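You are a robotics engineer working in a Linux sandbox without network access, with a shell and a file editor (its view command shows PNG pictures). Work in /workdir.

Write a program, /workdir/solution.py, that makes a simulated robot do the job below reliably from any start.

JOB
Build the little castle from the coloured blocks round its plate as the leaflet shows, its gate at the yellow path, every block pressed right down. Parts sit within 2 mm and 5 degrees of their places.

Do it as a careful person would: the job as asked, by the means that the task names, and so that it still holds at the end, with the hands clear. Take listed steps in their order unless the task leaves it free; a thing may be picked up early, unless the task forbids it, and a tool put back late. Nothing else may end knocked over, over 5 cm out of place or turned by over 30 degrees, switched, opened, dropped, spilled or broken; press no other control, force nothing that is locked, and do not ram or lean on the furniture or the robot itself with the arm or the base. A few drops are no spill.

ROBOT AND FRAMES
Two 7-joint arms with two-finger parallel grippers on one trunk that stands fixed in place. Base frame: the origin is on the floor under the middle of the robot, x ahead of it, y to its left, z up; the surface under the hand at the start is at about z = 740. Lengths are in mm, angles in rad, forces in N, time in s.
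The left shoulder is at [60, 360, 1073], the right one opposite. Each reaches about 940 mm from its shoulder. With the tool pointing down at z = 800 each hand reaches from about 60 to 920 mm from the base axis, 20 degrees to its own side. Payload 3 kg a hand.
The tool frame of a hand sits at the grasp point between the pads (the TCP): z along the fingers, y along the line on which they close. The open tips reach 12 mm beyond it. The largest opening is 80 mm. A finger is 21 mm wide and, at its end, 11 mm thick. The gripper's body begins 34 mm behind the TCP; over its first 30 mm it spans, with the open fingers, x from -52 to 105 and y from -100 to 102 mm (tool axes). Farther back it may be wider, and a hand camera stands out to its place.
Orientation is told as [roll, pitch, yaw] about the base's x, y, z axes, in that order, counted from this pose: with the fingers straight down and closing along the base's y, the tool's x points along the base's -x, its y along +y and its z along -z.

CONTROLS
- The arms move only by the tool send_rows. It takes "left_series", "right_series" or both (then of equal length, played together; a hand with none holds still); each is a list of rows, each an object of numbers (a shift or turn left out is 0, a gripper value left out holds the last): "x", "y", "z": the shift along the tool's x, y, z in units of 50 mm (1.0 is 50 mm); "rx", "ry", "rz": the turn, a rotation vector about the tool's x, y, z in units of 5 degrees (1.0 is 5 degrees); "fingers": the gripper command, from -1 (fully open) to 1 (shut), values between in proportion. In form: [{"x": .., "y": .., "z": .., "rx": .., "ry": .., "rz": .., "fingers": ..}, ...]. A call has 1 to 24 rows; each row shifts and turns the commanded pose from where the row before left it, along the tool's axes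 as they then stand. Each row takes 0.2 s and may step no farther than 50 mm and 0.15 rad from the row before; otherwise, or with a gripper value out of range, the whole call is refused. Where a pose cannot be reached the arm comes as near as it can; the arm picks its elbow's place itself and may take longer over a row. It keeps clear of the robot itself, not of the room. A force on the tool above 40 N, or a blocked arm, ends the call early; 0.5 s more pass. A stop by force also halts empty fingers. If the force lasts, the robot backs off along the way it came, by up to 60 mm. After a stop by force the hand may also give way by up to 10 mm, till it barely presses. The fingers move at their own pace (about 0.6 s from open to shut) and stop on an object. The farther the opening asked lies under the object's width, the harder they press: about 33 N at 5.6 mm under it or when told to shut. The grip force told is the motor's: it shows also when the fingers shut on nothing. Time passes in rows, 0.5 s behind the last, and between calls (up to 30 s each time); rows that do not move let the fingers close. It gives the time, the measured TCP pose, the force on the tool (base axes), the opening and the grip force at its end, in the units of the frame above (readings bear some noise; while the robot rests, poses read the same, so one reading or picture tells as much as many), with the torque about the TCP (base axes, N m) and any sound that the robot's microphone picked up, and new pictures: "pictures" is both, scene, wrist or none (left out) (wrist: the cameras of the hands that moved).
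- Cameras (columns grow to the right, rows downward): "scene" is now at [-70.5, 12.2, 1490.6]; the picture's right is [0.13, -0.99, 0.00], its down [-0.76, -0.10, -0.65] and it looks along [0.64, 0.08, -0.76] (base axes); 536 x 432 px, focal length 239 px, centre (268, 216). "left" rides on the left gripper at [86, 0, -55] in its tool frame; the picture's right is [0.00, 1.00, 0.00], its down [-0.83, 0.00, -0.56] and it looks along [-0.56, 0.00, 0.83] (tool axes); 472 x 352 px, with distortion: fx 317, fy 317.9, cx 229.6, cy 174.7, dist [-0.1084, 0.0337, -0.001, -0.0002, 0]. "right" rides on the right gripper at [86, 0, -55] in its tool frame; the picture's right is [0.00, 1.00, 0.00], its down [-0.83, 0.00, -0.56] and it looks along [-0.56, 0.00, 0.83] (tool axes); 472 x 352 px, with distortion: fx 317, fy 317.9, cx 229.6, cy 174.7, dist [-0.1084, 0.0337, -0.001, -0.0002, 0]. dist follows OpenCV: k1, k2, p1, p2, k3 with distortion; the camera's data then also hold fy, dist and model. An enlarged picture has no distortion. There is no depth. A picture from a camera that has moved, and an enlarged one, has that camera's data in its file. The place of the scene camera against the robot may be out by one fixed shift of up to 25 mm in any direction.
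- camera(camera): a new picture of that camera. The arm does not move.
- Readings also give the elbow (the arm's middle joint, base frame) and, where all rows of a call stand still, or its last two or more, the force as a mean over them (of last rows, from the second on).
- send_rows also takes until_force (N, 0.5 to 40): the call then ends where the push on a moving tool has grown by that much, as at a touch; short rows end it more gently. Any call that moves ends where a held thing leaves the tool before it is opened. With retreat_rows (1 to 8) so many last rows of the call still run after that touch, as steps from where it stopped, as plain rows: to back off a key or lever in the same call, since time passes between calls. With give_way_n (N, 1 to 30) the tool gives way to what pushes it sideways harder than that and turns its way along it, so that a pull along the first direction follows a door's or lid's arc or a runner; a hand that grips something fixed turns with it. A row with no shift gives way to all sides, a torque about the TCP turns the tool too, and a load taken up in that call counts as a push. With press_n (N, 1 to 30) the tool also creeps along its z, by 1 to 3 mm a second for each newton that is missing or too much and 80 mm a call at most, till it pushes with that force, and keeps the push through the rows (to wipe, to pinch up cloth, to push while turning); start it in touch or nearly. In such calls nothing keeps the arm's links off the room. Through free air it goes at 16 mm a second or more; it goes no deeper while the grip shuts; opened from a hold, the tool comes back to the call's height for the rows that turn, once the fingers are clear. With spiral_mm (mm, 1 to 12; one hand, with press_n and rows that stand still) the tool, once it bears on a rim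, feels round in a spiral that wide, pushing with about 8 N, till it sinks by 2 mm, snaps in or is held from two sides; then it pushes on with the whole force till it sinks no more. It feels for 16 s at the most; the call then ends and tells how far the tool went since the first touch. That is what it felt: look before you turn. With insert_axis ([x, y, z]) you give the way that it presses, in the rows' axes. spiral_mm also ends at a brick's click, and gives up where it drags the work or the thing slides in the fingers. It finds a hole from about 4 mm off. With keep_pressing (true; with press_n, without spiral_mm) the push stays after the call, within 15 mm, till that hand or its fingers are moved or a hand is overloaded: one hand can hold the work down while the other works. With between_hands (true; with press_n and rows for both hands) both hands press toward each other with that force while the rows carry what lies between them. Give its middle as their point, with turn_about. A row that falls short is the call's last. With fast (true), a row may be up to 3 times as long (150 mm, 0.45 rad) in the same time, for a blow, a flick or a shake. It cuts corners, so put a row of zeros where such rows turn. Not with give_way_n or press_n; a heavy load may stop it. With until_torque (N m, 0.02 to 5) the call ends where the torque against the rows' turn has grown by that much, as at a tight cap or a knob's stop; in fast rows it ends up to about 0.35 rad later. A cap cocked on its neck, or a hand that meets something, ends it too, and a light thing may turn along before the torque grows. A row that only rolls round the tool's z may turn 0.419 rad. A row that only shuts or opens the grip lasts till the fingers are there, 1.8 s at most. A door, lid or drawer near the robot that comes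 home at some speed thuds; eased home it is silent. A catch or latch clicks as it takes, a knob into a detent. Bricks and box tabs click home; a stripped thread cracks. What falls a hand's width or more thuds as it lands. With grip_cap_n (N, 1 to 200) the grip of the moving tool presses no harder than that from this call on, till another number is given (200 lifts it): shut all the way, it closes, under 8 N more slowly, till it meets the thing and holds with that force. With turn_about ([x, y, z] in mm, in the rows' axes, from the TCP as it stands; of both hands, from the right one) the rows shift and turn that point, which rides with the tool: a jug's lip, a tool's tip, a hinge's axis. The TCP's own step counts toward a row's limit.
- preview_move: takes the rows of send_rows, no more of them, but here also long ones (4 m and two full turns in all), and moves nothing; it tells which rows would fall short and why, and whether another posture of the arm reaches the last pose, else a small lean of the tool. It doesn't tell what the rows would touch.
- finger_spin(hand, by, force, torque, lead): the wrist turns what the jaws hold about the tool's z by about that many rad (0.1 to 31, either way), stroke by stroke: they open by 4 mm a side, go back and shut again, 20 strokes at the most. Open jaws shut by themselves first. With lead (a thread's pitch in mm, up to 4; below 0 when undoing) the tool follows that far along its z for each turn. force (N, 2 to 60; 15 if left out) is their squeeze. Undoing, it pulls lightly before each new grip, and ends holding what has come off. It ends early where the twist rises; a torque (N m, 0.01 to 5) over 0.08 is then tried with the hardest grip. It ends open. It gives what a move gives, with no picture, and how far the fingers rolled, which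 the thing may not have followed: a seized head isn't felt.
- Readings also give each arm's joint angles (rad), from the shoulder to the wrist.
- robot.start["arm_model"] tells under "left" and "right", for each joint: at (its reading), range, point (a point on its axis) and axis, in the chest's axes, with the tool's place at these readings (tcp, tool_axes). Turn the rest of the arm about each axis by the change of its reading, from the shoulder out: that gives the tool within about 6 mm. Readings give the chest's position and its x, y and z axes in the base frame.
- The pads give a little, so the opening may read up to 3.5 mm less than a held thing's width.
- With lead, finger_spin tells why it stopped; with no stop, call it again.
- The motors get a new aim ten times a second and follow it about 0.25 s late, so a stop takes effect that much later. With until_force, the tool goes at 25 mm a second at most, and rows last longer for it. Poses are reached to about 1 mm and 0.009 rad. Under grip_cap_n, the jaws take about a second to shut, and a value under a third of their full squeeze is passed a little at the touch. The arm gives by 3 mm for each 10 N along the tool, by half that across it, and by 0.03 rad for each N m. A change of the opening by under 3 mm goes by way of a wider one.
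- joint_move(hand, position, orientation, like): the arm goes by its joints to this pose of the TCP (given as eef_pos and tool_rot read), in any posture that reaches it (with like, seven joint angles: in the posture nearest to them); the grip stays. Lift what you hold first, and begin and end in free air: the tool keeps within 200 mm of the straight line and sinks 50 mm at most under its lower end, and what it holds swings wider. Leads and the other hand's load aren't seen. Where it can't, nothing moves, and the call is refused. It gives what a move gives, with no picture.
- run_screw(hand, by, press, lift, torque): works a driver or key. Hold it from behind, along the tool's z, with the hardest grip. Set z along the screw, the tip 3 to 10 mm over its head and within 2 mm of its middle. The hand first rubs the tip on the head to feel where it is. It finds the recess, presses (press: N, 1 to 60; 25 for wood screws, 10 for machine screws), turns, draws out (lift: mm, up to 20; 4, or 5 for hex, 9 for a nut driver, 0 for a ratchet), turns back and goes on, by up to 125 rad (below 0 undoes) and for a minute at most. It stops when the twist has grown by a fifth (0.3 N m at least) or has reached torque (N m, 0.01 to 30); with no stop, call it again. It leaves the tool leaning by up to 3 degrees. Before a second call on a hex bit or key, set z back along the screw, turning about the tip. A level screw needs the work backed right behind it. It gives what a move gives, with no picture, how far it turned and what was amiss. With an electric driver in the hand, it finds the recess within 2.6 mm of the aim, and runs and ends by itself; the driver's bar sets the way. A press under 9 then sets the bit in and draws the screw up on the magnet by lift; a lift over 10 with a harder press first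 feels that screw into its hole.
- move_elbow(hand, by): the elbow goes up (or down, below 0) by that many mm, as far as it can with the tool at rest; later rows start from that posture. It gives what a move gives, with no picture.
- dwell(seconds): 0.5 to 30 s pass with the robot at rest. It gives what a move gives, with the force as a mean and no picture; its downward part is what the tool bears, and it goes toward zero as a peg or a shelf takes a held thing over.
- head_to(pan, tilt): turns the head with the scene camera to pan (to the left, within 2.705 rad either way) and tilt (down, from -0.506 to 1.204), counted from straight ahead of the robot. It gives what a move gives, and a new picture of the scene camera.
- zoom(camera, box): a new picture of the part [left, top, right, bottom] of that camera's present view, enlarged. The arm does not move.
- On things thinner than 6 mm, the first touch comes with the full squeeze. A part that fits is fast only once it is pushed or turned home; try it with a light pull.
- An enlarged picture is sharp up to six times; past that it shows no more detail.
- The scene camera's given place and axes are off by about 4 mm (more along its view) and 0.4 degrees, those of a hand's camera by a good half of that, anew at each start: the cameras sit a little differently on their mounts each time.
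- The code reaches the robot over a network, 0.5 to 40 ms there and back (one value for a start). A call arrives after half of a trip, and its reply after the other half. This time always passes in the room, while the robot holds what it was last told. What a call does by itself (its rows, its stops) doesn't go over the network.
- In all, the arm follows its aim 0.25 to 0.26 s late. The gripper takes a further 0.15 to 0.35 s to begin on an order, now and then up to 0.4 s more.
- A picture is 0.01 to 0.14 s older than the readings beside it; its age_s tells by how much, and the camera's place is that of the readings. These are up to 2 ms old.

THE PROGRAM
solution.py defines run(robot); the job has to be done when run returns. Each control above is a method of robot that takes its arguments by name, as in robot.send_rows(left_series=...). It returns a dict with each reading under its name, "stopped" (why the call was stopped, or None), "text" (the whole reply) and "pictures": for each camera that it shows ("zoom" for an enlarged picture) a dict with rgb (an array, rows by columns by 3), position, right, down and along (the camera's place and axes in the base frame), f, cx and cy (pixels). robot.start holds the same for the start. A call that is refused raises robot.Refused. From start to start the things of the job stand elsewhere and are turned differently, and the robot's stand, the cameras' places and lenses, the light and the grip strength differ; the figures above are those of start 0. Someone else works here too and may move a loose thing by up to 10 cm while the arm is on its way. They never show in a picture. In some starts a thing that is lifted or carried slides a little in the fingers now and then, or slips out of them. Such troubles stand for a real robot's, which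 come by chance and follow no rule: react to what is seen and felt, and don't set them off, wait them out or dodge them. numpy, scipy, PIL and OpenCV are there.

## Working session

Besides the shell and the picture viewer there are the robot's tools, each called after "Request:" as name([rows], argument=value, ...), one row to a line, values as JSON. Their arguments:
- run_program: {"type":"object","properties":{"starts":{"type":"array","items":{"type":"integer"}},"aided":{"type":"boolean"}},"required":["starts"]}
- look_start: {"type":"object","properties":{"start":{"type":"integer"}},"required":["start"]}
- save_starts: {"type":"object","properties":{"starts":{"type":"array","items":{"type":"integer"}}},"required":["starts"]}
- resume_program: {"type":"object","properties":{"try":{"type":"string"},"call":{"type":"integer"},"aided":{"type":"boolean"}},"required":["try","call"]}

Start 0 reads:
t: 0.0
left_eef_pos: [463.9, 340.7, 1085.4]
left_tool_rot: [0.0, 0.0, 0.0]
left_force: [-0.4, 0.3, 0.3]
left_ft_torque: [-0.01, 0.0, 0.0]
left_finger_gap: 79.8
left_finger_force: 0.0
left_joint angles: [0.033, -0.45, 0.014, 2.492, 0.007, 1.1, 0.042]
left_elbow: [-2.0, 357.0, 1393.3]
right_eef_pos: [588.2, 8.1, 1092.9]
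right_tool_rot: [0.0, 0.0, 0.0]
right_force: [0.8, 0.3, -0.1]
right_ft_torque: [0.02, -0.02, 0.03]
right_finger_gap: 80.2
right_finger_force: 0.1
right_joint angles: [0.538, 0.281, 0.08, 1.641, -0.024, 1.222, 0.623]
right_elbow: [199.9, -272.8, 1351.3]
chest position: [-0.0, -0.1, 1073.0]
chest axes: [[1.0, 0.0, 0.0], [0.0, 1.0, 0.0], [0.0, 0.0, 1.0]]
head pan, tilt: [0.131, 0.867]
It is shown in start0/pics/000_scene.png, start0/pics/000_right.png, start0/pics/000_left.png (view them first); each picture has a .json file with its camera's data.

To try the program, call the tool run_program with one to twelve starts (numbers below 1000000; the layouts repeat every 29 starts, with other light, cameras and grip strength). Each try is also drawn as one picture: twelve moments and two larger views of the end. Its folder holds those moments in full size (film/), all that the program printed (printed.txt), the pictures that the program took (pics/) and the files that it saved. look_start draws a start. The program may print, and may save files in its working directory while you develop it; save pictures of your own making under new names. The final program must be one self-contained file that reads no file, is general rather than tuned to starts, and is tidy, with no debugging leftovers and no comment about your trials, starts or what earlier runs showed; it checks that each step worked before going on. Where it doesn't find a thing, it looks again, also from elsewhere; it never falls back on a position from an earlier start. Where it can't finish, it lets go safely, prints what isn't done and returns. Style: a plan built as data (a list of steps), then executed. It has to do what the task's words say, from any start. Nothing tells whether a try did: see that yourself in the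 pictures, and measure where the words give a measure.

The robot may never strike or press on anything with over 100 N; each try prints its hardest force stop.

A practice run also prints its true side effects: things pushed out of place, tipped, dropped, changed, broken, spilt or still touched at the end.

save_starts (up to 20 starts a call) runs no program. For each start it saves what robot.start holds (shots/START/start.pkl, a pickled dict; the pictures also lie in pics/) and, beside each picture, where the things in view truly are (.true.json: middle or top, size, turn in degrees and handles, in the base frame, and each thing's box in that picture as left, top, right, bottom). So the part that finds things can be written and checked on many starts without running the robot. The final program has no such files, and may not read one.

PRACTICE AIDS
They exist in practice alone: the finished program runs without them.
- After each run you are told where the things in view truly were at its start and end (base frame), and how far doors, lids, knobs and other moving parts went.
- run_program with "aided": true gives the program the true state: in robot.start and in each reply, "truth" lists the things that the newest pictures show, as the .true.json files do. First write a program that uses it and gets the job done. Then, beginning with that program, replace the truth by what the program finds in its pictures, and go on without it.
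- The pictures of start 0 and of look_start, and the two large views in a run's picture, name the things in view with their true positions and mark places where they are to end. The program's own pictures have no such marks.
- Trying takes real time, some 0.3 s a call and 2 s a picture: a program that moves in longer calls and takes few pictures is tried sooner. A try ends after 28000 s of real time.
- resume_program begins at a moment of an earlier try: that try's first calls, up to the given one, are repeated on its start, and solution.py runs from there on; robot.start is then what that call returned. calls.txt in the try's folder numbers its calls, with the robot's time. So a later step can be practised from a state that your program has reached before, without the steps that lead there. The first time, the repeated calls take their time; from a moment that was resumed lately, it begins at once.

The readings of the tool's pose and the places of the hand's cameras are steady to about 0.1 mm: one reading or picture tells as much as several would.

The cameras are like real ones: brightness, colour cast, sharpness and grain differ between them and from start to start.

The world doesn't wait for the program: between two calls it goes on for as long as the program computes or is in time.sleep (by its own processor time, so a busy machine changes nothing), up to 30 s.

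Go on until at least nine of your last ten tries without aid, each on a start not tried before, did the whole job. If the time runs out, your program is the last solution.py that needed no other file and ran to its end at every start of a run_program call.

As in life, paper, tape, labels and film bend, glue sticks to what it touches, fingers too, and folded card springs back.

```bash
cd /workdir; ls -laR . | head -50; cat start0/pics/*.json; nproc; free -g; python3 -c "import cv2, scipy, numpy, sys; print(cv2.__version__, scipy.__version__, numpy.__version__, sys.version)"
```

```text
.:
total 16
drwxr-xr-x  4 agent agent 4096 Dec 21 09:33 .
drwxr-xr-x 22 root  root  4096 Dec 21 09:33 ..
drwxr-xr-x  2 agent agent 4096 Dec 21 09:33 pics
drwxr-xr-x  3 agent agent 4096 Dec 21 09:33 start0

./pics:
total 8
drwxr-xr-x 2 agent agent 4096 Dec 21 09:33 .
drwxr-xr-x 4 agent agent 4096 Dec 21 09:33 ..

./start0:
total 12
drwxr-xr-x 3 agent agent 4096 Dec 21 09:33 .
drwxr-xr-x 4 agent agent 4096 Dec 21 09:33 ..
drwxr-xr-x 2 agent agent 4096 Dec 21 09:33 pics

./start0/pics:
total 792
drwxr-xr-x 2 agent agent   4096 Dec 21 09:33 .
drwxr-xr-x 3 agent agent   4096 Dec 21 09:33 ..
-rw-r--r-- 1 agent agent    274 Jan  1  1970 000_left.json
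-rw-r--r-- 1 agent agent 224713 Jan  1  1970 000_left.png
-rw-r--r-- 1 agent agent    272 Jan  1  1970 000_right.json
-rw-r--r-- 1 agent agent 233558 Jan  1  1970 000_right.png
-rw-r--r-- 1 agent agent    194 Jan  1  1970 000_scene.json
-rw-r--r-- 1 agent agent 326574 Jan  1  1970 000_scene.png
{"position": [378.0, 341.5, 1141.4], "right": [0.0014, 1.0, -0.0008], "down": [0.8275, -0.0007, 0.5614], "along": [0.5614, -0.0015, -0.8275], "f": 317.0, "cx": 229.6, "cy": 174.7, "fy": 317.9, "dist": [-0.1084, 0.0337, -0.001, -0.0002, 0], "model": "radial", "age_s": 0.014}{"position": [503.0, 6.9, 1147.5], "right": [0.0009, 1.0, -0.0009], "down": [0.8276, -0.0004, 0.5613], "along": [0.5613, -0.0013, -0.8276], "f": 317.0, "cx": 229.6, "cy": 174.7, "fy": 317.9, "dist": [-0.1084, 0.0337, -0.001, -0.0002, 0], "model": "radial", "age_s": 0.044}{"position": [-70.5, 12.2, 1490.6], "right": [0.1299, -0.9915, 0.0], "down": [-0.7557, -0.099, -0.6474], "along": [0.6419, 0.0841, -0.7621], "f": 239.1, "cx": 268.0, "cy": 216.0, "age_s": 0.035}2
               total        used        free      shared  buff/cache   available
Mem:               3           0           3           0           0           3
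Swap:              0           0           0
4.12.0 1.16.1 2.3.5 3.13.15 (main, Aug  5 2026, 12:25:43) [GCC 15.3.0]
```

View /workdir/start0/pics/000_scene.png

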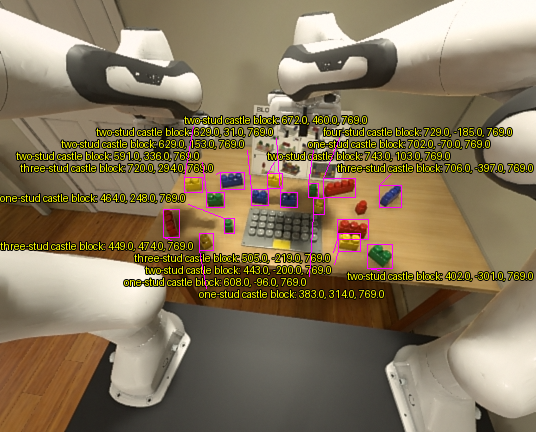

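View /workdir/start0/pics/000_right.png

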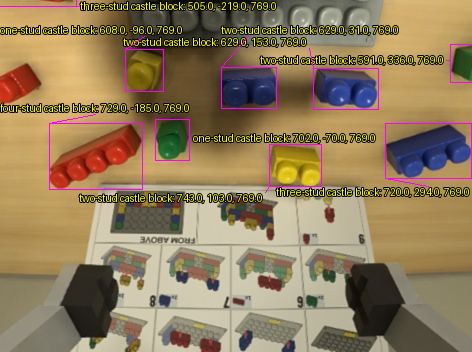

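View /workdir/start0/pics/000_left.png

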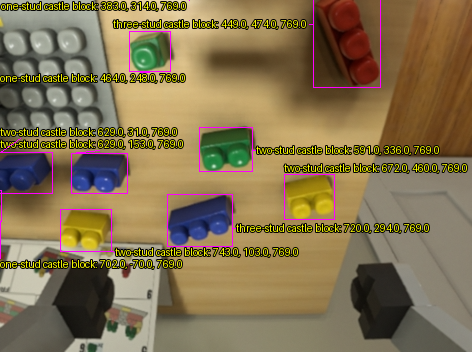

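Request:
save_starts(starts=[0,1,2,3,4,5,6,7,8,9,10,11,12,13,14,15,16,17,18,19])

```text
shots/0: start.pkl, pics/000_scene.true.json, pics/000_right.true.json, pics/000_left.true.json
shots/1: start.pkl, pics/000_scene.true.json, pics/000_right.true.json, pics/000_left.true.json
shots/2: start.pkl, pics/000_scene.true.json, pics/000_right.true.json, pics/000_left.true.json
shots/3: start.pkl, pics/000_scene.true.json, pics/000_right.true.json, pics/000_left.true.json
shots/4: start.pkl, pics/000_scene.true.json, pics/000_right.true.json, pics/000_left.true.json
shots/5: start.pkl, pics/000_scene.true.json, pics/000_right.true.json, pics/000_left.true.json
shots/6: start.pkl, pics/000_scene.true.json, pics/000_right.true.json, pics/000_left.true.json
shots/7: start.pkl, pics/000_scene.true.json, pics/000_right.true.json, pics/000_left.true.json
shots/8: start.pkl, pics/000_scene.true.json, pics/000_right.true.json, pics/000_left.true.json
shots/9: start.pkl, pics/000_scene.true.json, pics/000_right.true.json, pics/000_left.true.json
shots/10: start.pkl, pics/000_scene.true.json, pics/000_right.true.json, pics/000_left.true.json
shots/11: start.pkl, pics/000_scene.true.json, pics/000_right.true.json, pics/000_left.true.json
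shots/12: start.pkl, pics/000_scene.true.json, pics/000_right.true.json, pics/000_left.true.json
shots/13: start.pkl, pics/000_scene.true.json, pics/000_right.true.json, pics/000_left.true.json
shots/14: start.pkl, pics/000_scene.true.json, pics/000_right.true.json, pics/000_left.true.json
shots/15: start.pkl, pics/000_scene.true.json, pics/000_right.true.json, pics/000_left.true.json
shots/16: start.pkl, pics/000_scene.true.json, pics/000_right.true.json, pics/000_left.true.json
shots/17: start.pkl, pics/000_scene.true.json, pics/000_right.true.json, pics/000_left.true.json
shots/18: start.pkl, pics/000_scene.true.json, pics/000_right.true.json, pics/000_left.true.json
shots/19: start.pkl, pics/000_scene.true.json, pics/000_right.true.json, pics/000_left.true.json
```

Request:
look_start(start=1)

```text
t: 0.0
left_eef_pos: [566.2, 396.4, 1032.2]
left_tool_rot: [0.0, 0.0, 0.0]
left_force: [0.6, 1.0, -0.5]
left_ft_torque: [0.0, 0.02, -0.01]
left_finger_gap: 79.7
left_finger_force: 0.1
left_joint angles: [-0.099, -0.075, 0.026, 2.264, 0.002, 0.953, -0.073]
left_elbow: [118.3, 361.4, 1393.0]
right_eef_pos: [530.5, -114.0, 1057.0]
right_tool_rot: [0.0, 0.0, 0.0]
right_force: [0.0, -0.2, -1.0]
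right_ft_torque: [0.02, 0.04, 0.0]
right_finger_gap: 80.0
right_finger_force: 0.0
right_joint angles: [0.382, -0.035, 0.098, 2.149, 0.003, 1.028, 0.478]
right_elbow: [122.5, -326.2, 1389.4]
chest position: [-0.1, 0.1, 1073.0]
chest axes: [[1.0, 0.0, 0.0], [0.0, 1.0, 0.0], [0.0, 0.0, 1.0]]
head pan, tilt: [-0.019, 0.848]
pictures: runs/002_start1/pics/000_scene.png, runs/002_start1/pics/000_right.png, runs/002_start1/pics/000_left.png
```

```bash
cd /workdir; ls -R runs | head -30; ls shots/0 shots/0/pics; cat shots/0/pics/000_scene.true.json; python3 -c "
import pickle
d=pickle.load(open('shots/0/start.pkl','rb'))
for k,v in d.items():
    if k=='pictures':
        for c,p in v.items(): print(c,{a:(b.shape if a=='rgb' else b) for a,b in p.items()})
    else: print(k,v)
"
```

```text
runs:
002_start1

runs/002_start1:
pics

runs/002_start1/pics:
000_left.json
000_left.png
000_right.json
000_right.png
000_scene.json
000_scene.png
shots/0:
pics
start.pkl

shots/0/pics:
000_left.json
000_left.png
000_left.true.json
000_right.json
000_right.png
000_right.true.json
000_scene.json
000_scene.png
000_scene.true.json
{"time_s": 0.0, "things": [{"name": "three-stud castle block", "centre": [720.0, 294.0, 769.0], "size": [99.0, 33.0, 58.0], "yaw": -69.0, "tilt": 0, "foot_top_z": [740.0, 798.0], "box": [220, 172, 244, 189]}, {"name": "three-stud castle block", "centre": [706.0, -397.0, 769.0], "size": [99.0, 33.0, 58.0], "yaw": 137.0, "tilt": 0, "foot_top_z": [740.0, 798.0], "box": [379, 185, 401, 207]}, {"name": "three-stud castle block", "centre": [505.0, -219.0, 769.0], "size": [99.0, 33.0, 58.0], "yaw": -98.0, "tilt": 0, "foot_top_z": [740.0, 798.0], "box": [337, 219, 368, 239]}, {"name": "three-stud castle block", "centre": [449.0, 474.0, 769.0], "size": [99.0, 33.0, 58.0], "yaw":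 31.0, "tilt": 0, "foot_top_z": [740.0, 798.0], "box": [163, 209, 179, 237]}, {"name": "two-stud castle block", "centre": [443.0, -200.0, 769.0], "size": [66.0, 33.0, 58.0], "yaw": -94.0, "tilt": 0, "foot_top_z": [740.0, 798.0], "box": [338, 233, 360, 251]}, {"name": "two-stud castle block", "centre": [743.0, 103.0, 769.0], "size": [66.0, 33.0, 58.0], "yaw": -98.0, "tilt": 0, "foot_top_z": [740.0, 798.0], "box": [267, 173, 282, 188]}, {"name": "one-stud castle block", "centre": [464.0, 248.0, 769.0], "size": [33.0, 33.0, 58.0], "yaw": -79.0, "tilt": 0, "foot_top_z": [740.0, 798.0], "box": [224, 218, 234, 233]}, {"name": "one-stud castle block", "centre": [702.0, -70.0, 769.0], "size": [33.0, 33.0, 58.0], "yaw": 105.0, "tilt": 0, "foot_top_z": [740.0, 798.0], "box": [308, 183, 318, 197]}, {"name": "two-stud castle block", "centre": [591.0, 336.0, 769.0], "size": [66.0, 33.0, 58.0], "yaw": -80.0, "tilt": 0, "foot_top_z": [740.0, 798.0], "box": [206, 192, 224, 207]}, {"name": "two-stud castle block", "centre": [402.0, -301.0, 769.0], "size": [66.0, 33.0, 58.0], "yaw": 46.0, "tilt": 0, "foot_top_z": [740.0, 798.0], "box": [367, 244, 392, 268]}, {"name": "four-stud castle block", "centre": [729.0, -185.0, 769.0], "size": [132.0, 33.0, 58.0], "yaw": -67.0, "tilt": 0, "foot_top_z": [740.0, 798.0], "box": [323, 178, 355, 197]}, {"name": "two-stud castle block", "centre": [629.0, 153.0, 769.0], "size": [66.0, 33.0, 58.0], "yaw": -93.0, "tilt": 0, "foot_top_z": [740.0, 798.0], "box": [251, 189, 268, 205]}, {"name": "two-stud castle block", "centre": [629.0, 31.0, 769.0], "size": [66.0, 33.0, 58.0], "yaw": -86.0, "tilt": 0, "foot_top_z": [740.0, 798.0], "box": [280, 192, 297, 207]}, {"name": "one-stud castle block", "centre": [608.0, -96.0, 769.0], "size": [33.0, 33.0, 58.0], "yaw":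 -109.0, "tilt": 0, "foot_top_z": [740.0, 798.0], "box": [313, 198, 324, 214]}, {"name": "one-stud castle block", "centre": [383.0, 314.0, 769.0], "size": [33.0, 33.0, 58.0], "yaw": -134.0, "tilt": 0, "foot_top_z": [740.0, 798.0], "box": [199, 233, 213, 250]}, {"name": "two-stud castle block", "centre": [672.0, 460.0, 769.0], "size": [66.0, 33.0, 58.0], "yaw": -75.0, "tilt": 0, "foot_top_z": [740.0, 798.0], "box": [184, 177, 202, 192]}]}stopped None
text t: 0.0
left_eef_pos: [463.9, 340.7, 1085.4]
left_tool_rot: [0.0, 0.0, 0.0]
left_force: [-0.4, 0.3, 0.3]
left_ft_torque: [-0.01, 0.0, 0.0]
left_finger_gap: 79.8
left_finger_force: 0.0
left_joint angles: [0.033, -0.45, 0.014, 2.492, 0.007, 1.1, 0.042]
left_elbow: [-2.0, 357.0, 1393.3]
right_eef_pos: [588.2, 8.1, 1092.9]
right_tool_rot: [0.0, 0.0, 0.0]
right_force: [0.8, 0.3, -0.1]
right_ft_torque: [0.02, -0.02, 0.03]
right_finger_gap: 80.2
right_finger_force: 0.1
right_joint angles: [0.538, 0.281, 0.08, 1.641, -0.024, 1.222, 0.623]
right_elbow: [199.9, -272.8, 1351.3]
chest position: [-0.0, -0.1, 1073.0]
chest axes: [[1.0, 0.0, 0.0], [0.0, 1.0, 0.0], [0.0, 0.0, 1.0]]
head pan, tilt: [0.131, 0.867]
t 0.0
left_eef_pos [463.9, 340.7, 1085.4]
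left_tool_rot [0.0, 0.0, 0.0]
left_force [-0.4, 0.3, 0.3]
left_ft_torque [-0.01, 0.0, 0.0]
left_finger_gap 79.8
left_finger_force 0.0
left_joint angles [0.033, -0.45, 0.014, 2.492, 0.007, 1.1, 0.042]
left_elbow [-2.0, 357.0, 1393.3]
right_eef_pos [588.2, 8.1, 1092.9]
right_tool_rot [0.0, 0.0, 0.0]
right_force [0.8, 0.3, -0.1]
right_ft_torque [0.02, -0.02, 0.03]
right_finger_gap 80.2
right_finger_force 0.1
right_joint angles [0.538, 0.281, 0.08, 1.641, -0.024, 1.222, 0.623]
right_elbow [199.9, -272.8, 1351.3]
chest position [-0.0, -0.1, 1073.0]
chest axes [[1.0, 0.0, 0.0], [0.0, 1.0, 0.0], [0.0, 0.0, 1.0]]
head pan, tilt [0.131, 0.867]
scene {'position': array([ -70.5,   12.2, 1490.6]), 'right': array([ 0.1299, -0.9915,  0.    ]), 'down': array([-0.7557, -0.099 , -0.6474]), 'along': array([ 0.6419,  0.0841, -0.7621]), 'f': 239.1, 'cx': 268.0, 'cy': 216.0, 'age_s': 0.035, 'rgb': (432, 536, 3)}
right {'position': array([ 503. ,    6.9, 1147.5]), 'right': array([ 9.e-04,  1.e+00, -9.e-04]), 'down': array([ 8.276e-01, -4.000e-04,  5.613e-01]), 'along': array([ 0.5613, -0.0013, -0.8276]), 'f': 317.0, 'cx': 229.6, 'cy': 174.7, 'fy': 317.9, 'dist': array([-0.1084,  0.0337, -0.001 , -0.0002,  0.    ]), 'model': 'radial', 'age_s': 0.044, 'rgb': (352, 472, 3)}
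left {'position': array([ 378. ,  341.5, 1141.4]), 'right': array([ 1.4e-03,  1.0e+00, -8.0e-04]), 'down': array([ 8.275e-01, -7.000e-04,  5.614e-01]), 'along': array([ 0.5614, -0.0015, -0.8275]), 'f': 317.0, 'cx': 229.6, 'cy': 174.7, 'fy': 317.9, 'dist': array([-0.1084,  0.0337, -0.001 , -0.0002,  0.    ]), 'model': 'radial', 'age_s': 0.014, 'rgb': (352, 472, 3)}
arm_model {'left': {'at': [0.03334, -0.45047, 0.01309, 2.49285, 0.00646, 1.09903, 0.04224], 'range': [[-2.86234, 2.86234], [-1.72788, 1.72788], [-2.86234, 2.86234], [0.10472, 3.03687], [-2.86234, 2.86234], [-0.57596, 3.12414], [-3.64774, 2.07694]], 'point': [[60.0, 360.0, 0.0], [60.0, 360.0, 0.0], [-77.5, 364.6, 284.5], [-3.3, 361.0, 320.4], [375.9, 344.5, 219.4], [375.9, 344.5, 219.4], [463.8, 340.8, 112.4]], 'axis': [[0.0, 0.0, -1.0], [0.0333, 0.9994, 0.0], [0.4351, -0.0145, -0.9003], [0.0451, 0.999, 0.0057], [-0.89, 0.0376, 0.4543], [0.0422, 0.9991, 0.0], [-0.0002, 0.0, 1.0]], 'slides': [False, False, False, False, False, False, False], 'tcp': [463.9, 340.8, 12.4], 'tool_axes': [[-1.0, 0.0, -0.0002], [0.0, 1.0, 0.0], [0.0002, 0.0, -1.0]]}, 'right': {'at': [0.53774, 0.28082, 0.08081, 1.63974, -0.02391, 1.22191, 0.62343], 'range': [[-2.86234, 2.86234], [-1.72788, 1.72788], [-2.86234, 2.86234], [0.10472, 3.03687], [-2.86234, 2.86234], [-0.57596, 3.12414], [-3.64774, 2.07694]], 'point': [[60.0, -360.0, 0.0], [60.0, -360.0, 0.0], [135.2, -315.1, 303.6], [199.7, -269.0, 280.8], [516.7, -43.4, 227.0], [516.7, -43.4, 227.0], [588.1, 8.0, 120.0]], 'axis': [[0.0, 0.0, 1.0], [-0.5121, 0.8589, 0.0], [0.2381, 0.142, 0.9608], [-0.5771, 0.8164, 0.0224], [0.7629, 0.5487, -0.3419], [-0.5839, 0.8118, 0.0], [0.0, 0.0, -1.0]], 'slides': [False, False, False, False, False, False, False], 'tcp': [588.1, 8.0, 20.0], 'tool_axes': [[-1.0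, -0.0001, 0.0], [-0.0001, 1.0, 0.0], [0.0, 0.0, -1.0]]}}
```

View /workdir/runs/002_start1/pics/000_scene.png

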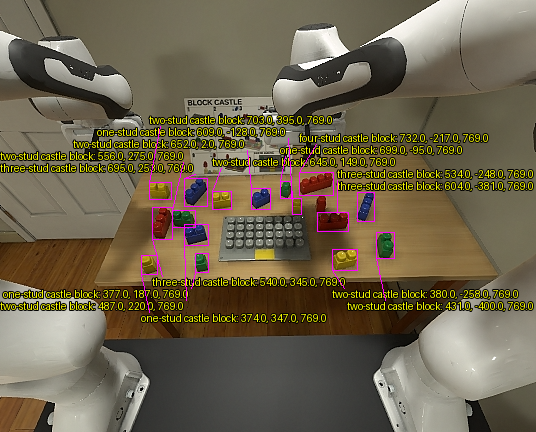

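```bash
cd /workdir; mkdir -p tmp; python3 -c "
import pickle, cv2, numpy as np, json
ims=[]
for s in range(20):
    d=pickle.load(open(f'shots/{s}/start.pkl','rb'))
    im=d['pictures']['scene']['rgb'][70:310,90:460,::-1].copy()
    cv2.putText(im,str(s),(5,20),0,0.7,(0,255,255),2)
    ims.append(im)
    t=json.load(open(f'shots/{s}/pics/000_scene.true.json'))['things']
    from collections import Counter
    print(s, dict(Counter(x['name'].split('-')[0] for x in t)), set(tuple(x['size']) for x in t), set(tuple(x['foot_top_z']) for x in t), set(x['tilt'] for x in t), d['left_eef_pos'], d['right_eef_pos'], d['head pan, tilt'])
m=np.vstack([np.hstack(ims[i*4:i*4+4]) for i in range(5)])
cv2.imwrite('tmp/m.png',m)
"
cat > solution.py <<'E'
def run(robot):
    r = robot.send_rows(right_series=[{"y": -1.0}]*7, left_series=[{"y": 0.5}]*7, pictures="scene")
    print(r["text"])
    r = robot.zoom(camera="scene", box=[230, 80, 360, 185])
    print(r["text"])
    r = robot.zoom(camera="scene", box=[245, 100, 335, 175])
    r = robot.zoom(camera="scene", box=[235, 190, 325, 265])
    r = robot.zoom(camera="scene", box=[150, 150, 420, 280])
    print({k: v for k, v in r["pictures"]["zoom"].items() if k != "rgb"}, r["pictures"]["zoom"]["rgb"].shape)
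E
```

```text
0 {'three': 4, 'two': 7, 'one': 4, 'four': 1} {(132.0, 33.0, 58.0), (33.0, 33.0, 58.0), (99.0, 33.0, 58.0), (66.0, 33.0, 58.0)} {(740.0, 798.0)} {0} [463.9, 340.7, 1085.4] [588.2, 8.1, 1092.9] [0.131, 0.867]
1 {'three': 4, 'two': 7, 'one': 4, 'four': 1} {(132.0, 33.0, 58.0), (33.0, 33.0, 58.0), (99.0, 33.0, 58.0), (66.0, 33.0, 58.0)} {(740.0, 798.0)} {0} [566.2, 396.4, 1032.2] [530.5, -114.0, 1057.0] [-0.019, 0.848]
2 {'three': 4, 'two': 7, 'one': 4, 'four': 1} {(132.0, 33.0, 58.0), (33.0, 33.0, 58.0), (99.0, 33.0, 58.0), (66.0, 33.0, 58.0)} {(740.0, 798.0)} {0} [579.2, 359.5, 1017.4] [505.7, -192.2, 1030.6] [-0.077, 0.866]
3 {'three': 4, 'two': 7, 'one': 4, 'four': 1} {(132.0, 33.0, 58.0), (33.0, 33.0, 58.0), (99.0, 33.0, 58.0), (66.0, 33.0, 58.0)} {(740.0, 798.0)} {0} [502.4, 134.8, 1050.9] [535.1, -265.0, 1051.6] [-0.169, 0.897]
4 {'three': 4, 'two': 7, 'one': 4, 'four': 1} {(132.0, 33.0, 58.0), (33.0, 33.0, 58.0), (99.0, 33.0, 58.0), (66.0, 33.0, 58.0)} {(740.0, 798.0)} {0} [560.3, 281.8, 1041.5] [642.0, -159.6, 1069.7] [0.028, 0.796]
5 {'three': 4, 'two': 7, 'one': 4, 'four': 1} {(132.0, 33.0, 58.0), (33.0, 33.0, 58.0), (99.0, 33.0, 58.0), (66.0, 33.0, 58.0)} {(740.0, 798.0)} {0} [568.6, 199.5, 991.1] [528.5, -242.9, 989.0] [-0.192, 0.913]
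6 {'three': 4, 'two': 7, 'one': 4, 'four': 1} {(132.0, 33.0, 58.0), (33.0, 33.0, 58.0), (99.0, 33.0, 58.0), (66.0, 33.0, 58.0)} {(740.0, 798.0)} {0} [450.8, 374.3, 1082.4] [498.4, -147.3, 996.3] [0.01, 0.876]
7 {'three': 4, 'two': 7, 'one': 4, 'four': 1} {(132.0, 33.0, 58.0), (33.0, 33.0, 58.0), (99.0, 33.0, 58.0), (66.0, 33.0, 58.0)} {(740.0, 798.0)} {0} [647.9, 214.0, 1072.7] [635.8, -261.0, 991.5] [-0.176, 0.855]
8 {'three': 4, 'two': 7, 'one': 4, 'four': 1} {(132.0, 33.0, 58.0), (33.0, 33.0, 58.0), (99.0, 33.0, 58.0), (66.0, 33.0, 58.0)} {(740.0, 798.0)} {0} [508.0, 122.2, 1050.9] [549.9, -244.7, 1022.6] [-0.243, 0.88]
9 {'three': 4, 'two': 7, 'one': 4, 'four': 1} {(132.0, 33.0, 58.0), (33.0, 33.0, 58.0), (99.0, 33.0, 58.0), (66.0, 33.0, 58.0)} {(740.0, 798.0)} {0} [465.9, 222.8, 1075.5] [583.7, -290.4, 1028.0] [-0.168, 0.843]
10 {'three': 4, 'two': 7, 'one': 4, 'four': 1} {(132.0, 33.0, 58.0), (33.0, 33.0, 58.0), (99.0, 33.0, 58.0), (66.0, 33.0, 58.0)} {(740.0, 798.0)} {0} [588.7, 211.5, 1081.7] [531.9, -201.8, 1090.2] [-0.089, 0.805]
11 {'three': 4, 'two': 7, 'one': 4, 'four': 1} {(132.0, 33.0, 58.0), (33.0, 33.0, 58.0), (99.0, 33.0, 58.0), (66.0, 33.0, 58.0)} {(740.0, 798.0)} {0} [526.7, 213.3, 1018.8] [641.3, -189.1, 1056.4] [-0.028, 0.764]
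12 {'three': 4, 'two': 7, 'one': 4, 'four': 1} {(132.0, 33.0, 58.0), (33.0, 33.0, 58.0), (99.0, 33.0, 58.0), (66.0, 33.0, 58.0)} {(740.0, 798.0)} {0} [525.2, 265.1, 1076.4] [617.0, -153.9, 1014.6] [-0.049, 0.791]
13 {'three': 4, 'two': 7, 'one': 4, 'four': 1} {(132.0, 33.0, 58.0), (33.0, 33.0, 58.0), (99.0, 33.0, 58.0), (66.0, 33.0, 58.0)} {(740.0, 798.0)} {0} [514.2, 203.5, 1040.5] [650.1, -220.7, 1070.4] [-0.152, 0.894]
14 {'three': 4, 'two': 7, 'one': 4, 'four': 1} {(132.0, 33.0, 58.0), (33.0, 33.0, 58.0), (99.0, 33.0, 58.0), (66.0, 33.0, 58.0)} {(740.0, 798.0)} {0} [488.7, 226.1, 1010.6] [494.7, -194.7, 990.0] [-0.134, 0.833]
15 {'three': 4, 'two': 7, 'one': 4, 'four': 1} {(132.0, 33.0, 58.0), (33.0, 33.0, 58.0), (99.0, 33.0, 58.0), (66.0, 33.0, 58.0)} {(740.0, 798.0)} {0} [581.9, 315.5, 1083.9] [633.9, -159.2, 996.5] [-0.082, 0.819]
16 {'three': 4, 'two': 7, 'one': 4, 'four': 1} {(132.0, 33.0, 58.0), (33.0, 33.0, 58.0), (99.0, 33.0, 58.0), (66.0, 33.0, 58.0)} {(740.0, 798.0)} {0} [527.3, 321.8, 1066.4] [543.3, -178.4, 1000.8] [-0.054, 0.838]
17 {'three': 4, 'two': 7, 'one': 4, 'four': 1} {(132.0, 33.0, 58.0), (33.0, 33.0, 58.0), (99.0, 33.0, 58.0), (66.0, 33.0, 58.0)} {(740.0, 798.0)} {0} [570.2, 362.5, 1009.9] [653.4, -183.9, 1016.8] [-0.084, 0.812]
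18 {'three': 4, 'two': 7, 'one': 4, 'four': 1} {(132.0, 33.0, 58.0), (33.0, 33.0, 58.0), (99.0, 33.0, 58.0), (66.0, 33.0, 58.0)} {(740.0, 798.0)} {0} [433.6, 304.9, 1081.4] [524.2, -142.1, 1040.5] [-0.106, 0.911]
19 {'three': 4, 'two': 7, 'one': 4, 'four': 1} {(132.0, 33.0, 58.0), (33.0, 33.0, 58.0), (99.0, 33.0, 58.0), (66.0, 33.0, 58.0)} {(740.0, 798.0)} {0} [521.0, 274.6, 1062.1] [525.1, -190.4, 1007.2] [-0.049, 0.794]
```

View /workdir/tmp/m.png

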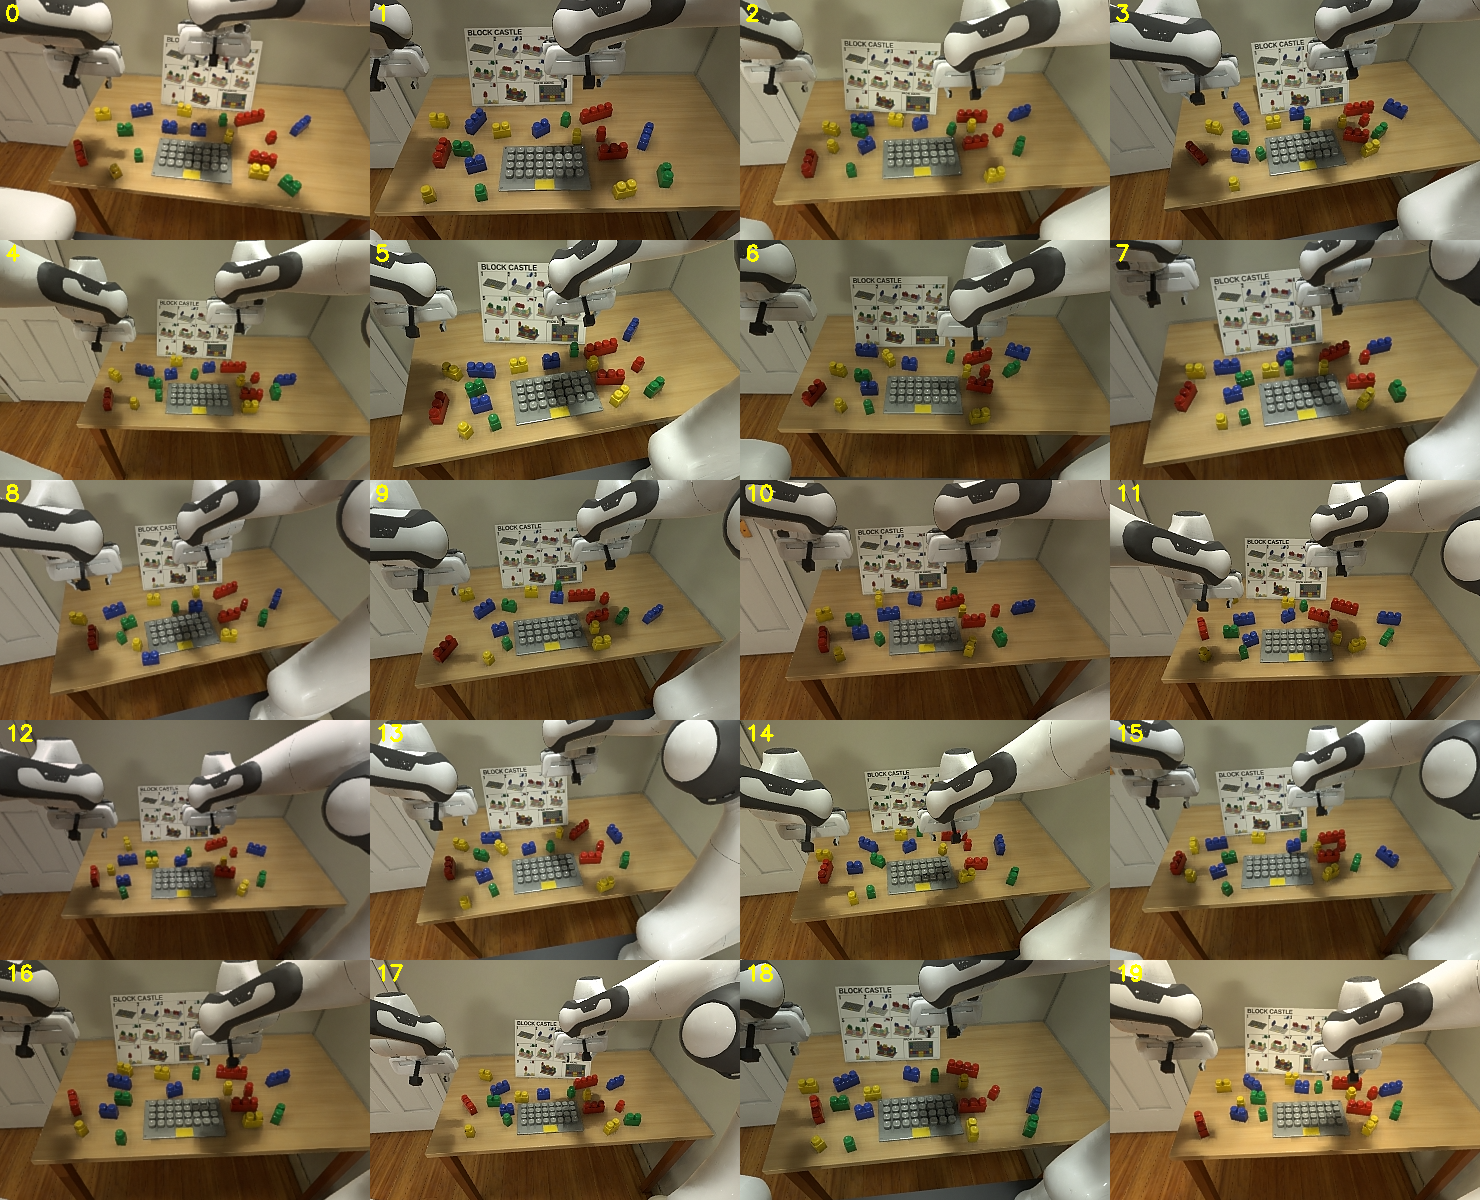

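Request:
run_program(starts=[0], aided=true)

```text
start 0: the program ran to its end; ended at 3 s after 5 calls; force stops 0; side effects: none; picture: runs/003_start0/film.png
truly, at the start (base frame, mm): three-stud castle block middle [720.0, 294.0, 769.0], turned -69.0 degrees; three-stud castle block middle [706.0, -397.0, 769.0], turned 137.0 degrees; three-stud castle block middle [505.0, -219.0, 769.0], turned -98.0 degrees; three-stud castle block middle [449.0, 474.0, 769.0], turned 31.0 degrees; two-stud castle block middle [443.0, -200.0, 769.0], turned -94.0 degrees; two-stud castle block middle [743.0, 103.0, 769.0], turned -98.0 degrees; one-stud castle block middle [464.0, 248.0, 769.0], turned -79.0 degrees; one-stud castle block middle [702.0, -70.0, 769.0], turned 105.0 degrees; two-stud castle block middle [591.0, 336.0, 769.0], turned -80.0 degrees; two-stud castle block middle [402.0, -301.0, 769.0], turned 46.0 degrees; four-stud castle block middle [729.0, -185.0, 769.0], turned -67.0 degrees; two-stud castle block middle [629.0, 153.0, 769.0], turned -93.0 degrees; two-stud castle block middle [629.0, 31.0, 769.0], turned -86.0 degrees; one-stud castle block middle [608.0, -96.0, 769.0], turned -109.0 degrees; one-stud castle block middle [383.0, 314.0, 769.0], turned -134.0 degrees; two-stud castle block middle [672.0, 460.0, 769.0], turned -75.0 degrees
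truly, at the end (base frame, mm): three-stud castle block middle [720.0, 294.0, 769.0], turned -69.0 degrees; three-stud castle block middle [706.0, -397.0, 769.0], turned 137.0 degrees; three-stud castle block middle [505.0, -219.0, 769.0], turned -98.0 degrees; three-stud castle block middle [449.0, 474.0, 769.0], turned 31.0 degrees; two-stud castle block middle [443.0, -200.0, 769.0], turned -94.0 degrees; two-stud castle block middle [743.0, 103.0, 769.0], turned -98.0 degrees; one-stud castle block middle [464.0, 248.0, 769.0], turned -79.0 degrees; one-stud castle block middle [702.0, -70.0, 769.0], turned 105.0 degrees; two-stud castle block middle [591.0, 336.0, 769.0], turned -80.0 degrees; two-stud castle block middle [402.0, -301.0, 769.0], turned 46.0 degrees; four-stud castle block middle [729.0, -185.0, 769.0], turned -67.0 degrees; two-stud castle block middle [629.0, 153.0, 769.0], turned -93.0 degrees; two-stud castle block middle [629.0, 31.0, 769.0], turned -86.0 degrees; one-stud castle block middle [608.0, -96.0, 769.0], turned -109.0 degrees; one-stud castle block middle [383.0, 314.0, 769.0], turned -134.0 degrees; two-stud castle block middle [672.0, 460.0, 769.0], turned -75.0 degrees
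t: 2.7
left_eef_pos: [463.7, 517.8, 1084.7]
left_tool_rot: [0.0, 0.0, 0.0]
left_force: [0.2, 0.1, 0.3]
left_ft_torque: [-0.01, -0.01, 0.0]
left_finger_gap: 79.8
left_finger_force: 0.0
left_joint angles: [-0.117, -0.367, -0.236, 2.41, -0.094, 1.089, -0.295]
left_elbow: [21.2, 375.1, 1395.7]
right_eef_pos: [589.3, -342.0, 1091.7]
right_tool_rot: [0.0, 0.0, 0.0]
right_force: [0.3, -0.3, -0.2]
right_ft_torque: [0.02, 0.0, -0.04]
right_finger_gap: 80.2
right_finger_force: 0.0
right_joint angles: [0.208, -0.07, -0.169, 2.096, -0.014, 1.115, 0.044]
right_elbow: [121.3, -360.5, 1392.2]
left joints allow a turn about the tool's z of: [4.014, -2.443]
right joints allow a turn about the tool's z of: [1.92, -3.665]
chest position: [-0.0, -0.1, 1073.0]
chest axes: [[1.0, 0.0, 0.0], [0.0, 1.0, 0.0], [0.0, 0.0, 1.0]]
head pan, tilt: [0.131, 0.867]
4.11 times; it has an f, cx and cy of its own
{'position': array([ -70.5,   12.3, 1490.6]), 'right': array([ 0.1299, -0.9915,  0.    ]), 'down': array([-0.7556, -0.099 , -0.6475]), 'along': array([ 0.642 ,  0.0841, -0.7621]), 'f': 474.6, 'cx': 234.3, 'cy': 218.0, 'age_s': 0.042} (432, 536, 3)
```

```bash
cd /workdir; ls -R runs/003_start0; cat runs/003_start0/calls.txt
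```

```text
runs/003_start0:
calls.txt
film
film.png
pics
printed.txt
solution.py

runs/003_start0/film:
00_0s.png
01_0s.png
02_0s.png
03_3s.png
04_3s.png
05_3s.png
06_3s.png
07_3s.png
08_3s.png
09_3s.png
10_3s.png
11_3s.png

runs/003_start0/pics:
000_left.json
000_left.png
000_right.json
000_right.png
000_scene.json
000_scene.png
001_scene.json
001_scene.png
002_zoom.json
002_zoom.png
003_zoom.json
003_zoom.png
004_zoom.json
004_zoom.png
005_zoom.json
005_zoom.png
1 2.7 s send_rows
2 2.7 s zoom
3 2.8 s zoom
4 2.8 s zoom
5 2.8 s zoom
```

View /workdir/runs/003_start0/film.png

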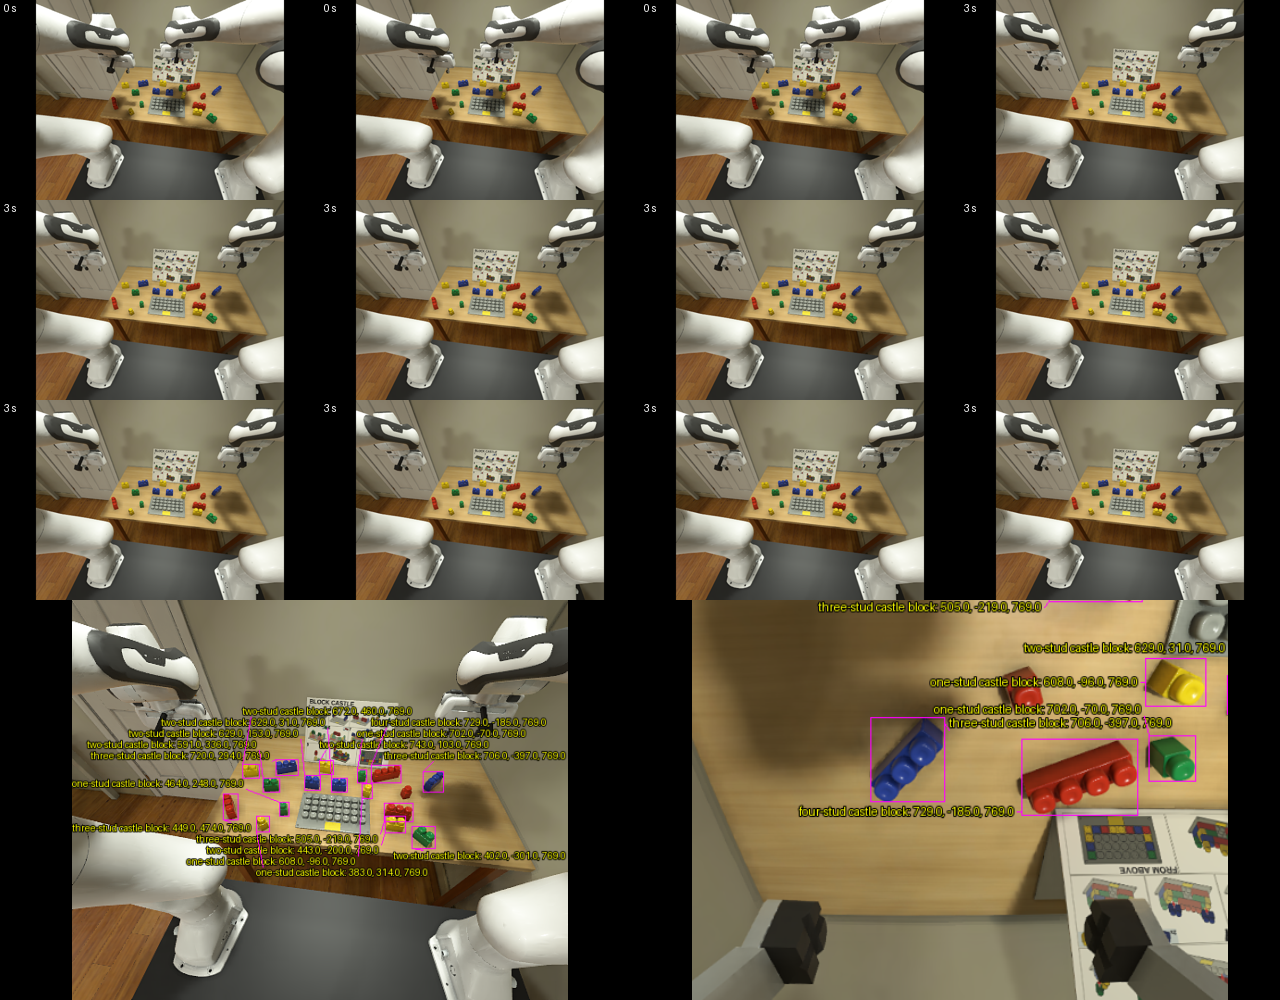

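View /workdir/runs/003_start0/pics/002_zoom.png

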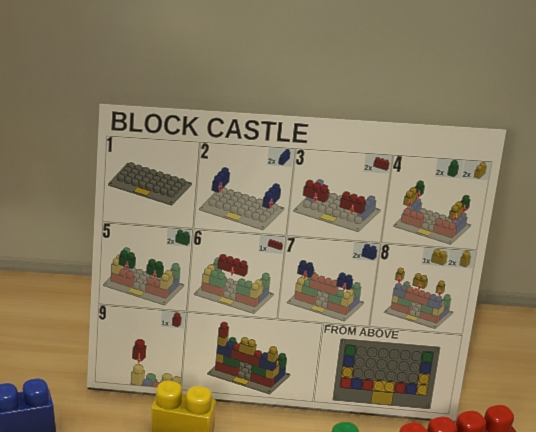

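View /workdir/runs/003_start0/pics/004_zoom.png

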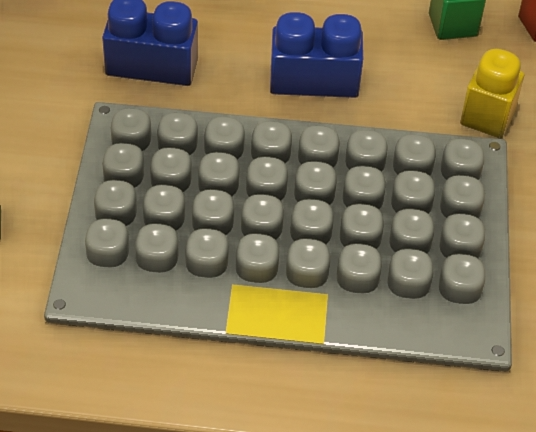

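View /workdir/runs/003_start0/pics/005_zoom.png

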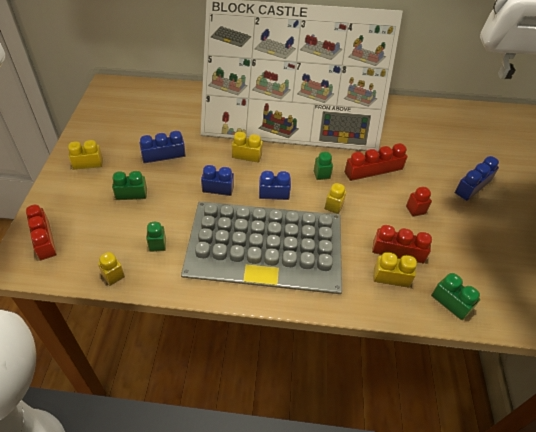

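```bash
cd /workdir; cat > base.py <<'E'
import numpy as np, cv2, pickle
from scipy.spatial.transform import Rotation as Rot
R0 = np.diag([-1.0, 1.0, -1.0])
def rotm(rpy): return Rot.from_euler("xyz", rpy).as_matrix() @ R0
def rows_to(p, R, p1, R1, step=45.0, turn=0.14, fingers=None):
    rv = Rot.from_matrix(R.T @ R1).as_rotvec()
    n = int(max(1, np.ceil(np.linalg.norm(p1 - p) / step), np.ceil(np.linalg.norm(rv) / turn)))
    rows = []
    for i in range(n):
        Ri = R @ Rot.from_rotvec(rv * i / n).as_matrix()
        d = Ri.T @ (p1 - p) / n / 50
        w = np.degrees(rv / n) / 5
        row = dict(zip(("x", "y", "z", "rx", "ry", "rz"), map(float, [*d, *w])))
        if fingers is not None: row["fingers"] = fingers
        rows.append(row)
    return rows
class Bot:
    def __init__(s, robot):
        s.robot = robot; s.r = robot.start
    def pose(s, h): return np.array(s.r[h + "_eef_pos"], float), rotm(s.r[h + "_tool_rot"])
    def go(s, h, p1, rpy, fingers=None, step=45.0, **kw):
        p, R = s.pose(h)
        rows = rows_to(p, R, np.array(p1, float), rotm(rpy), fingers=fingers, step=step)
        for i in range(0, len(rows), 24):
            s.r = s.robot.send_rows(**{h + "_series": rows[i:i + 24]}, **kw)
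        print(h, "go", np.round(p1, 1), np.round(rpy, 3), "->", s.r[h + "_eef_pos"], s.r[h + "_tool_rot"], s.r[h + "_force"], s.r["stopped"], s.r["t"])
        return s.r
E
cat base.py > solution.py; cat >> solution.py <<'E'
def run(robot):
    b = Bot(robot)
    b.go("left", [464, 500, 1085], [0, 0, 0])
    b.go("right", [620, 0, 1060], [0, -0.45, 0], fingers=-1, pictures="both")
    for x in (110, 190, 270):
        for y in (60, 150):
            pass
    robot.zoom(camera="right", box=[0, 0, 236, 176])
    robot.zoom(camera="right", box=[236, 0, 472, 176])
E
```

```text
(no output)
```

Request:
run_program(starts=[0])

```text
start 0: the program ran to its end; ended at 4 s after 4 calls; force stops 0; side effects: none; picture: runs/004_start0/film.png
truly, at the start (base frame, mm): three-stud castle block middle [720.0, 294.0, 769.0], turned -69.0 degrees; three-stud castle block middle [706.0, -397.0, 769.0], turned 137.0 degrees; three-stud castle block middle [505.0, -219.0, 769.0], turned -98.0 degrees; three-stud castle block middle [449.0, 474.0, 769.0], turned 31.0 degrees; two-stud castle block middle [443.0, -200.0, 769.0], turned -94.0 degrees; two-stud castle block middle [743.0, 103.0, 769.0], turned -98.0 degrees; one-stud castle block middle [464.0, 248.0, 769.0], turned -79.0 degrees; one-stud castle block middle [702.0, -70.0, 769.0], turned 105.0 degrees; two-stud castle block middle [591.0, 336.0, 769.0], turned -80.0 degrees; two-stud castle block middle [402.0, -301.0, 769.0], turned 46.0 degrees; four-stud castle block middle [729.0, -185.0, 769.0], turned -67.0 degrees; two-stud castle block middle [629.0, 153.0, 769.0], turned -93.0 degrees; two-stud castle block middle [629.0, 31.0, 769.0], turned -86.0 degrees; one-stud castle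 block middle [608.0, -96.0, 769.0], turned -109.0 degrees; one-stud castle block middle [383.0, 314.0, 769.0], turned -134.0 degrees; two-stud castle block middle [672.0, 460.0, 769.0], turned -75.0 degrees
truly, at the end (base frame, mm): three-stud castle block middle [720.0, 294.0, 769.0], turned -69.0 degrees; three-stud castle block middle [706.0, -397.0, 769.0], turned 137.0 degrees; three-stud castle block middle [505.0, -219.0, 769.0], turned -98.0 degrees; three-stud castle block middle [449.0, 474.0, 769.0], turned 31.0 degrees; two-stud castle block middle [443.0, -200.0, 769.0], turned -94.0 degrees; two-stud castle block middle [743.0, 103.0, 769.0], turned -98.0 degrees; one-stud castle block middle [464.0, 248.0, 769.0], turned -79.0 degrees; one-stud castle block middle [702.0, -70.0, 769.0], turned 105.0 degrees; two-stud castle block middle [591.0, 336.0, 769.0], turned -80.0 degrees; two-stud castle block middle [402.0, -301.0, 769.0], turned 46.0 degrees; four-stud castle block middle [729.0, -185.0, 769.0], turned -67.0 degrees; two-stud castle block middle [629.0, 153.0, 769.0], turned -93.0 degrees; two-stud castle block middle [629.0, 31.0, 769.0], turned -86.0 degrees; one-stud castle block middle [608.0, -96.0, 769.0], turned -109.0 degrees; one-stud castle block middle [383.0, 314.0, 769.0], turned -134.0 degrees; two-stud castle block middle [672.0, 460.0, 769.0], turned -75.0 degrees
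left go [ 464  500 1085] [0 0 0] -> [464.6, 499.9, 1087.0] [0.0, 0.0, 0.0] [0.2, 0.1, 0.3] None 2.1
right go [ 620    0 1060] [ 0.   -0.45  0.  ] -> [620.1, -0.6, 1060.0] [0.0, -0.452, 0.0] [-0.3, 0.5, -0.1] None 3.7
```

```bash
cd /workdir; ls runs/004_start0/pics; cd runs/004_start0/pics; python3 -c "
import cv2, numpy as np, glob
fs=[f for f in sorted(glob.glob('*.png')) if not f.startswith('000')]
print(fs)
ims=[cv2.resize(cv2.imread(f),(536,432)) for f in fs]
cv2.imwrite('/workdir/tmp/m.png',np.vstack([np.hstack(ims[:2]),np.hstack(ims[2:4])]))
"
```

```text
000_left.json
000_left.png
000_right.json
000_right.png
000_scene.json
000_scene.png
002_right.json
002_right.png
002_scene.json
002_scene.png
003_zoom.json
003_zoom.png
004_zoom.json
004_zoom.png
['002_right.png', '002_scene.png', '003_zoom.png', '004_zoom.png']
```

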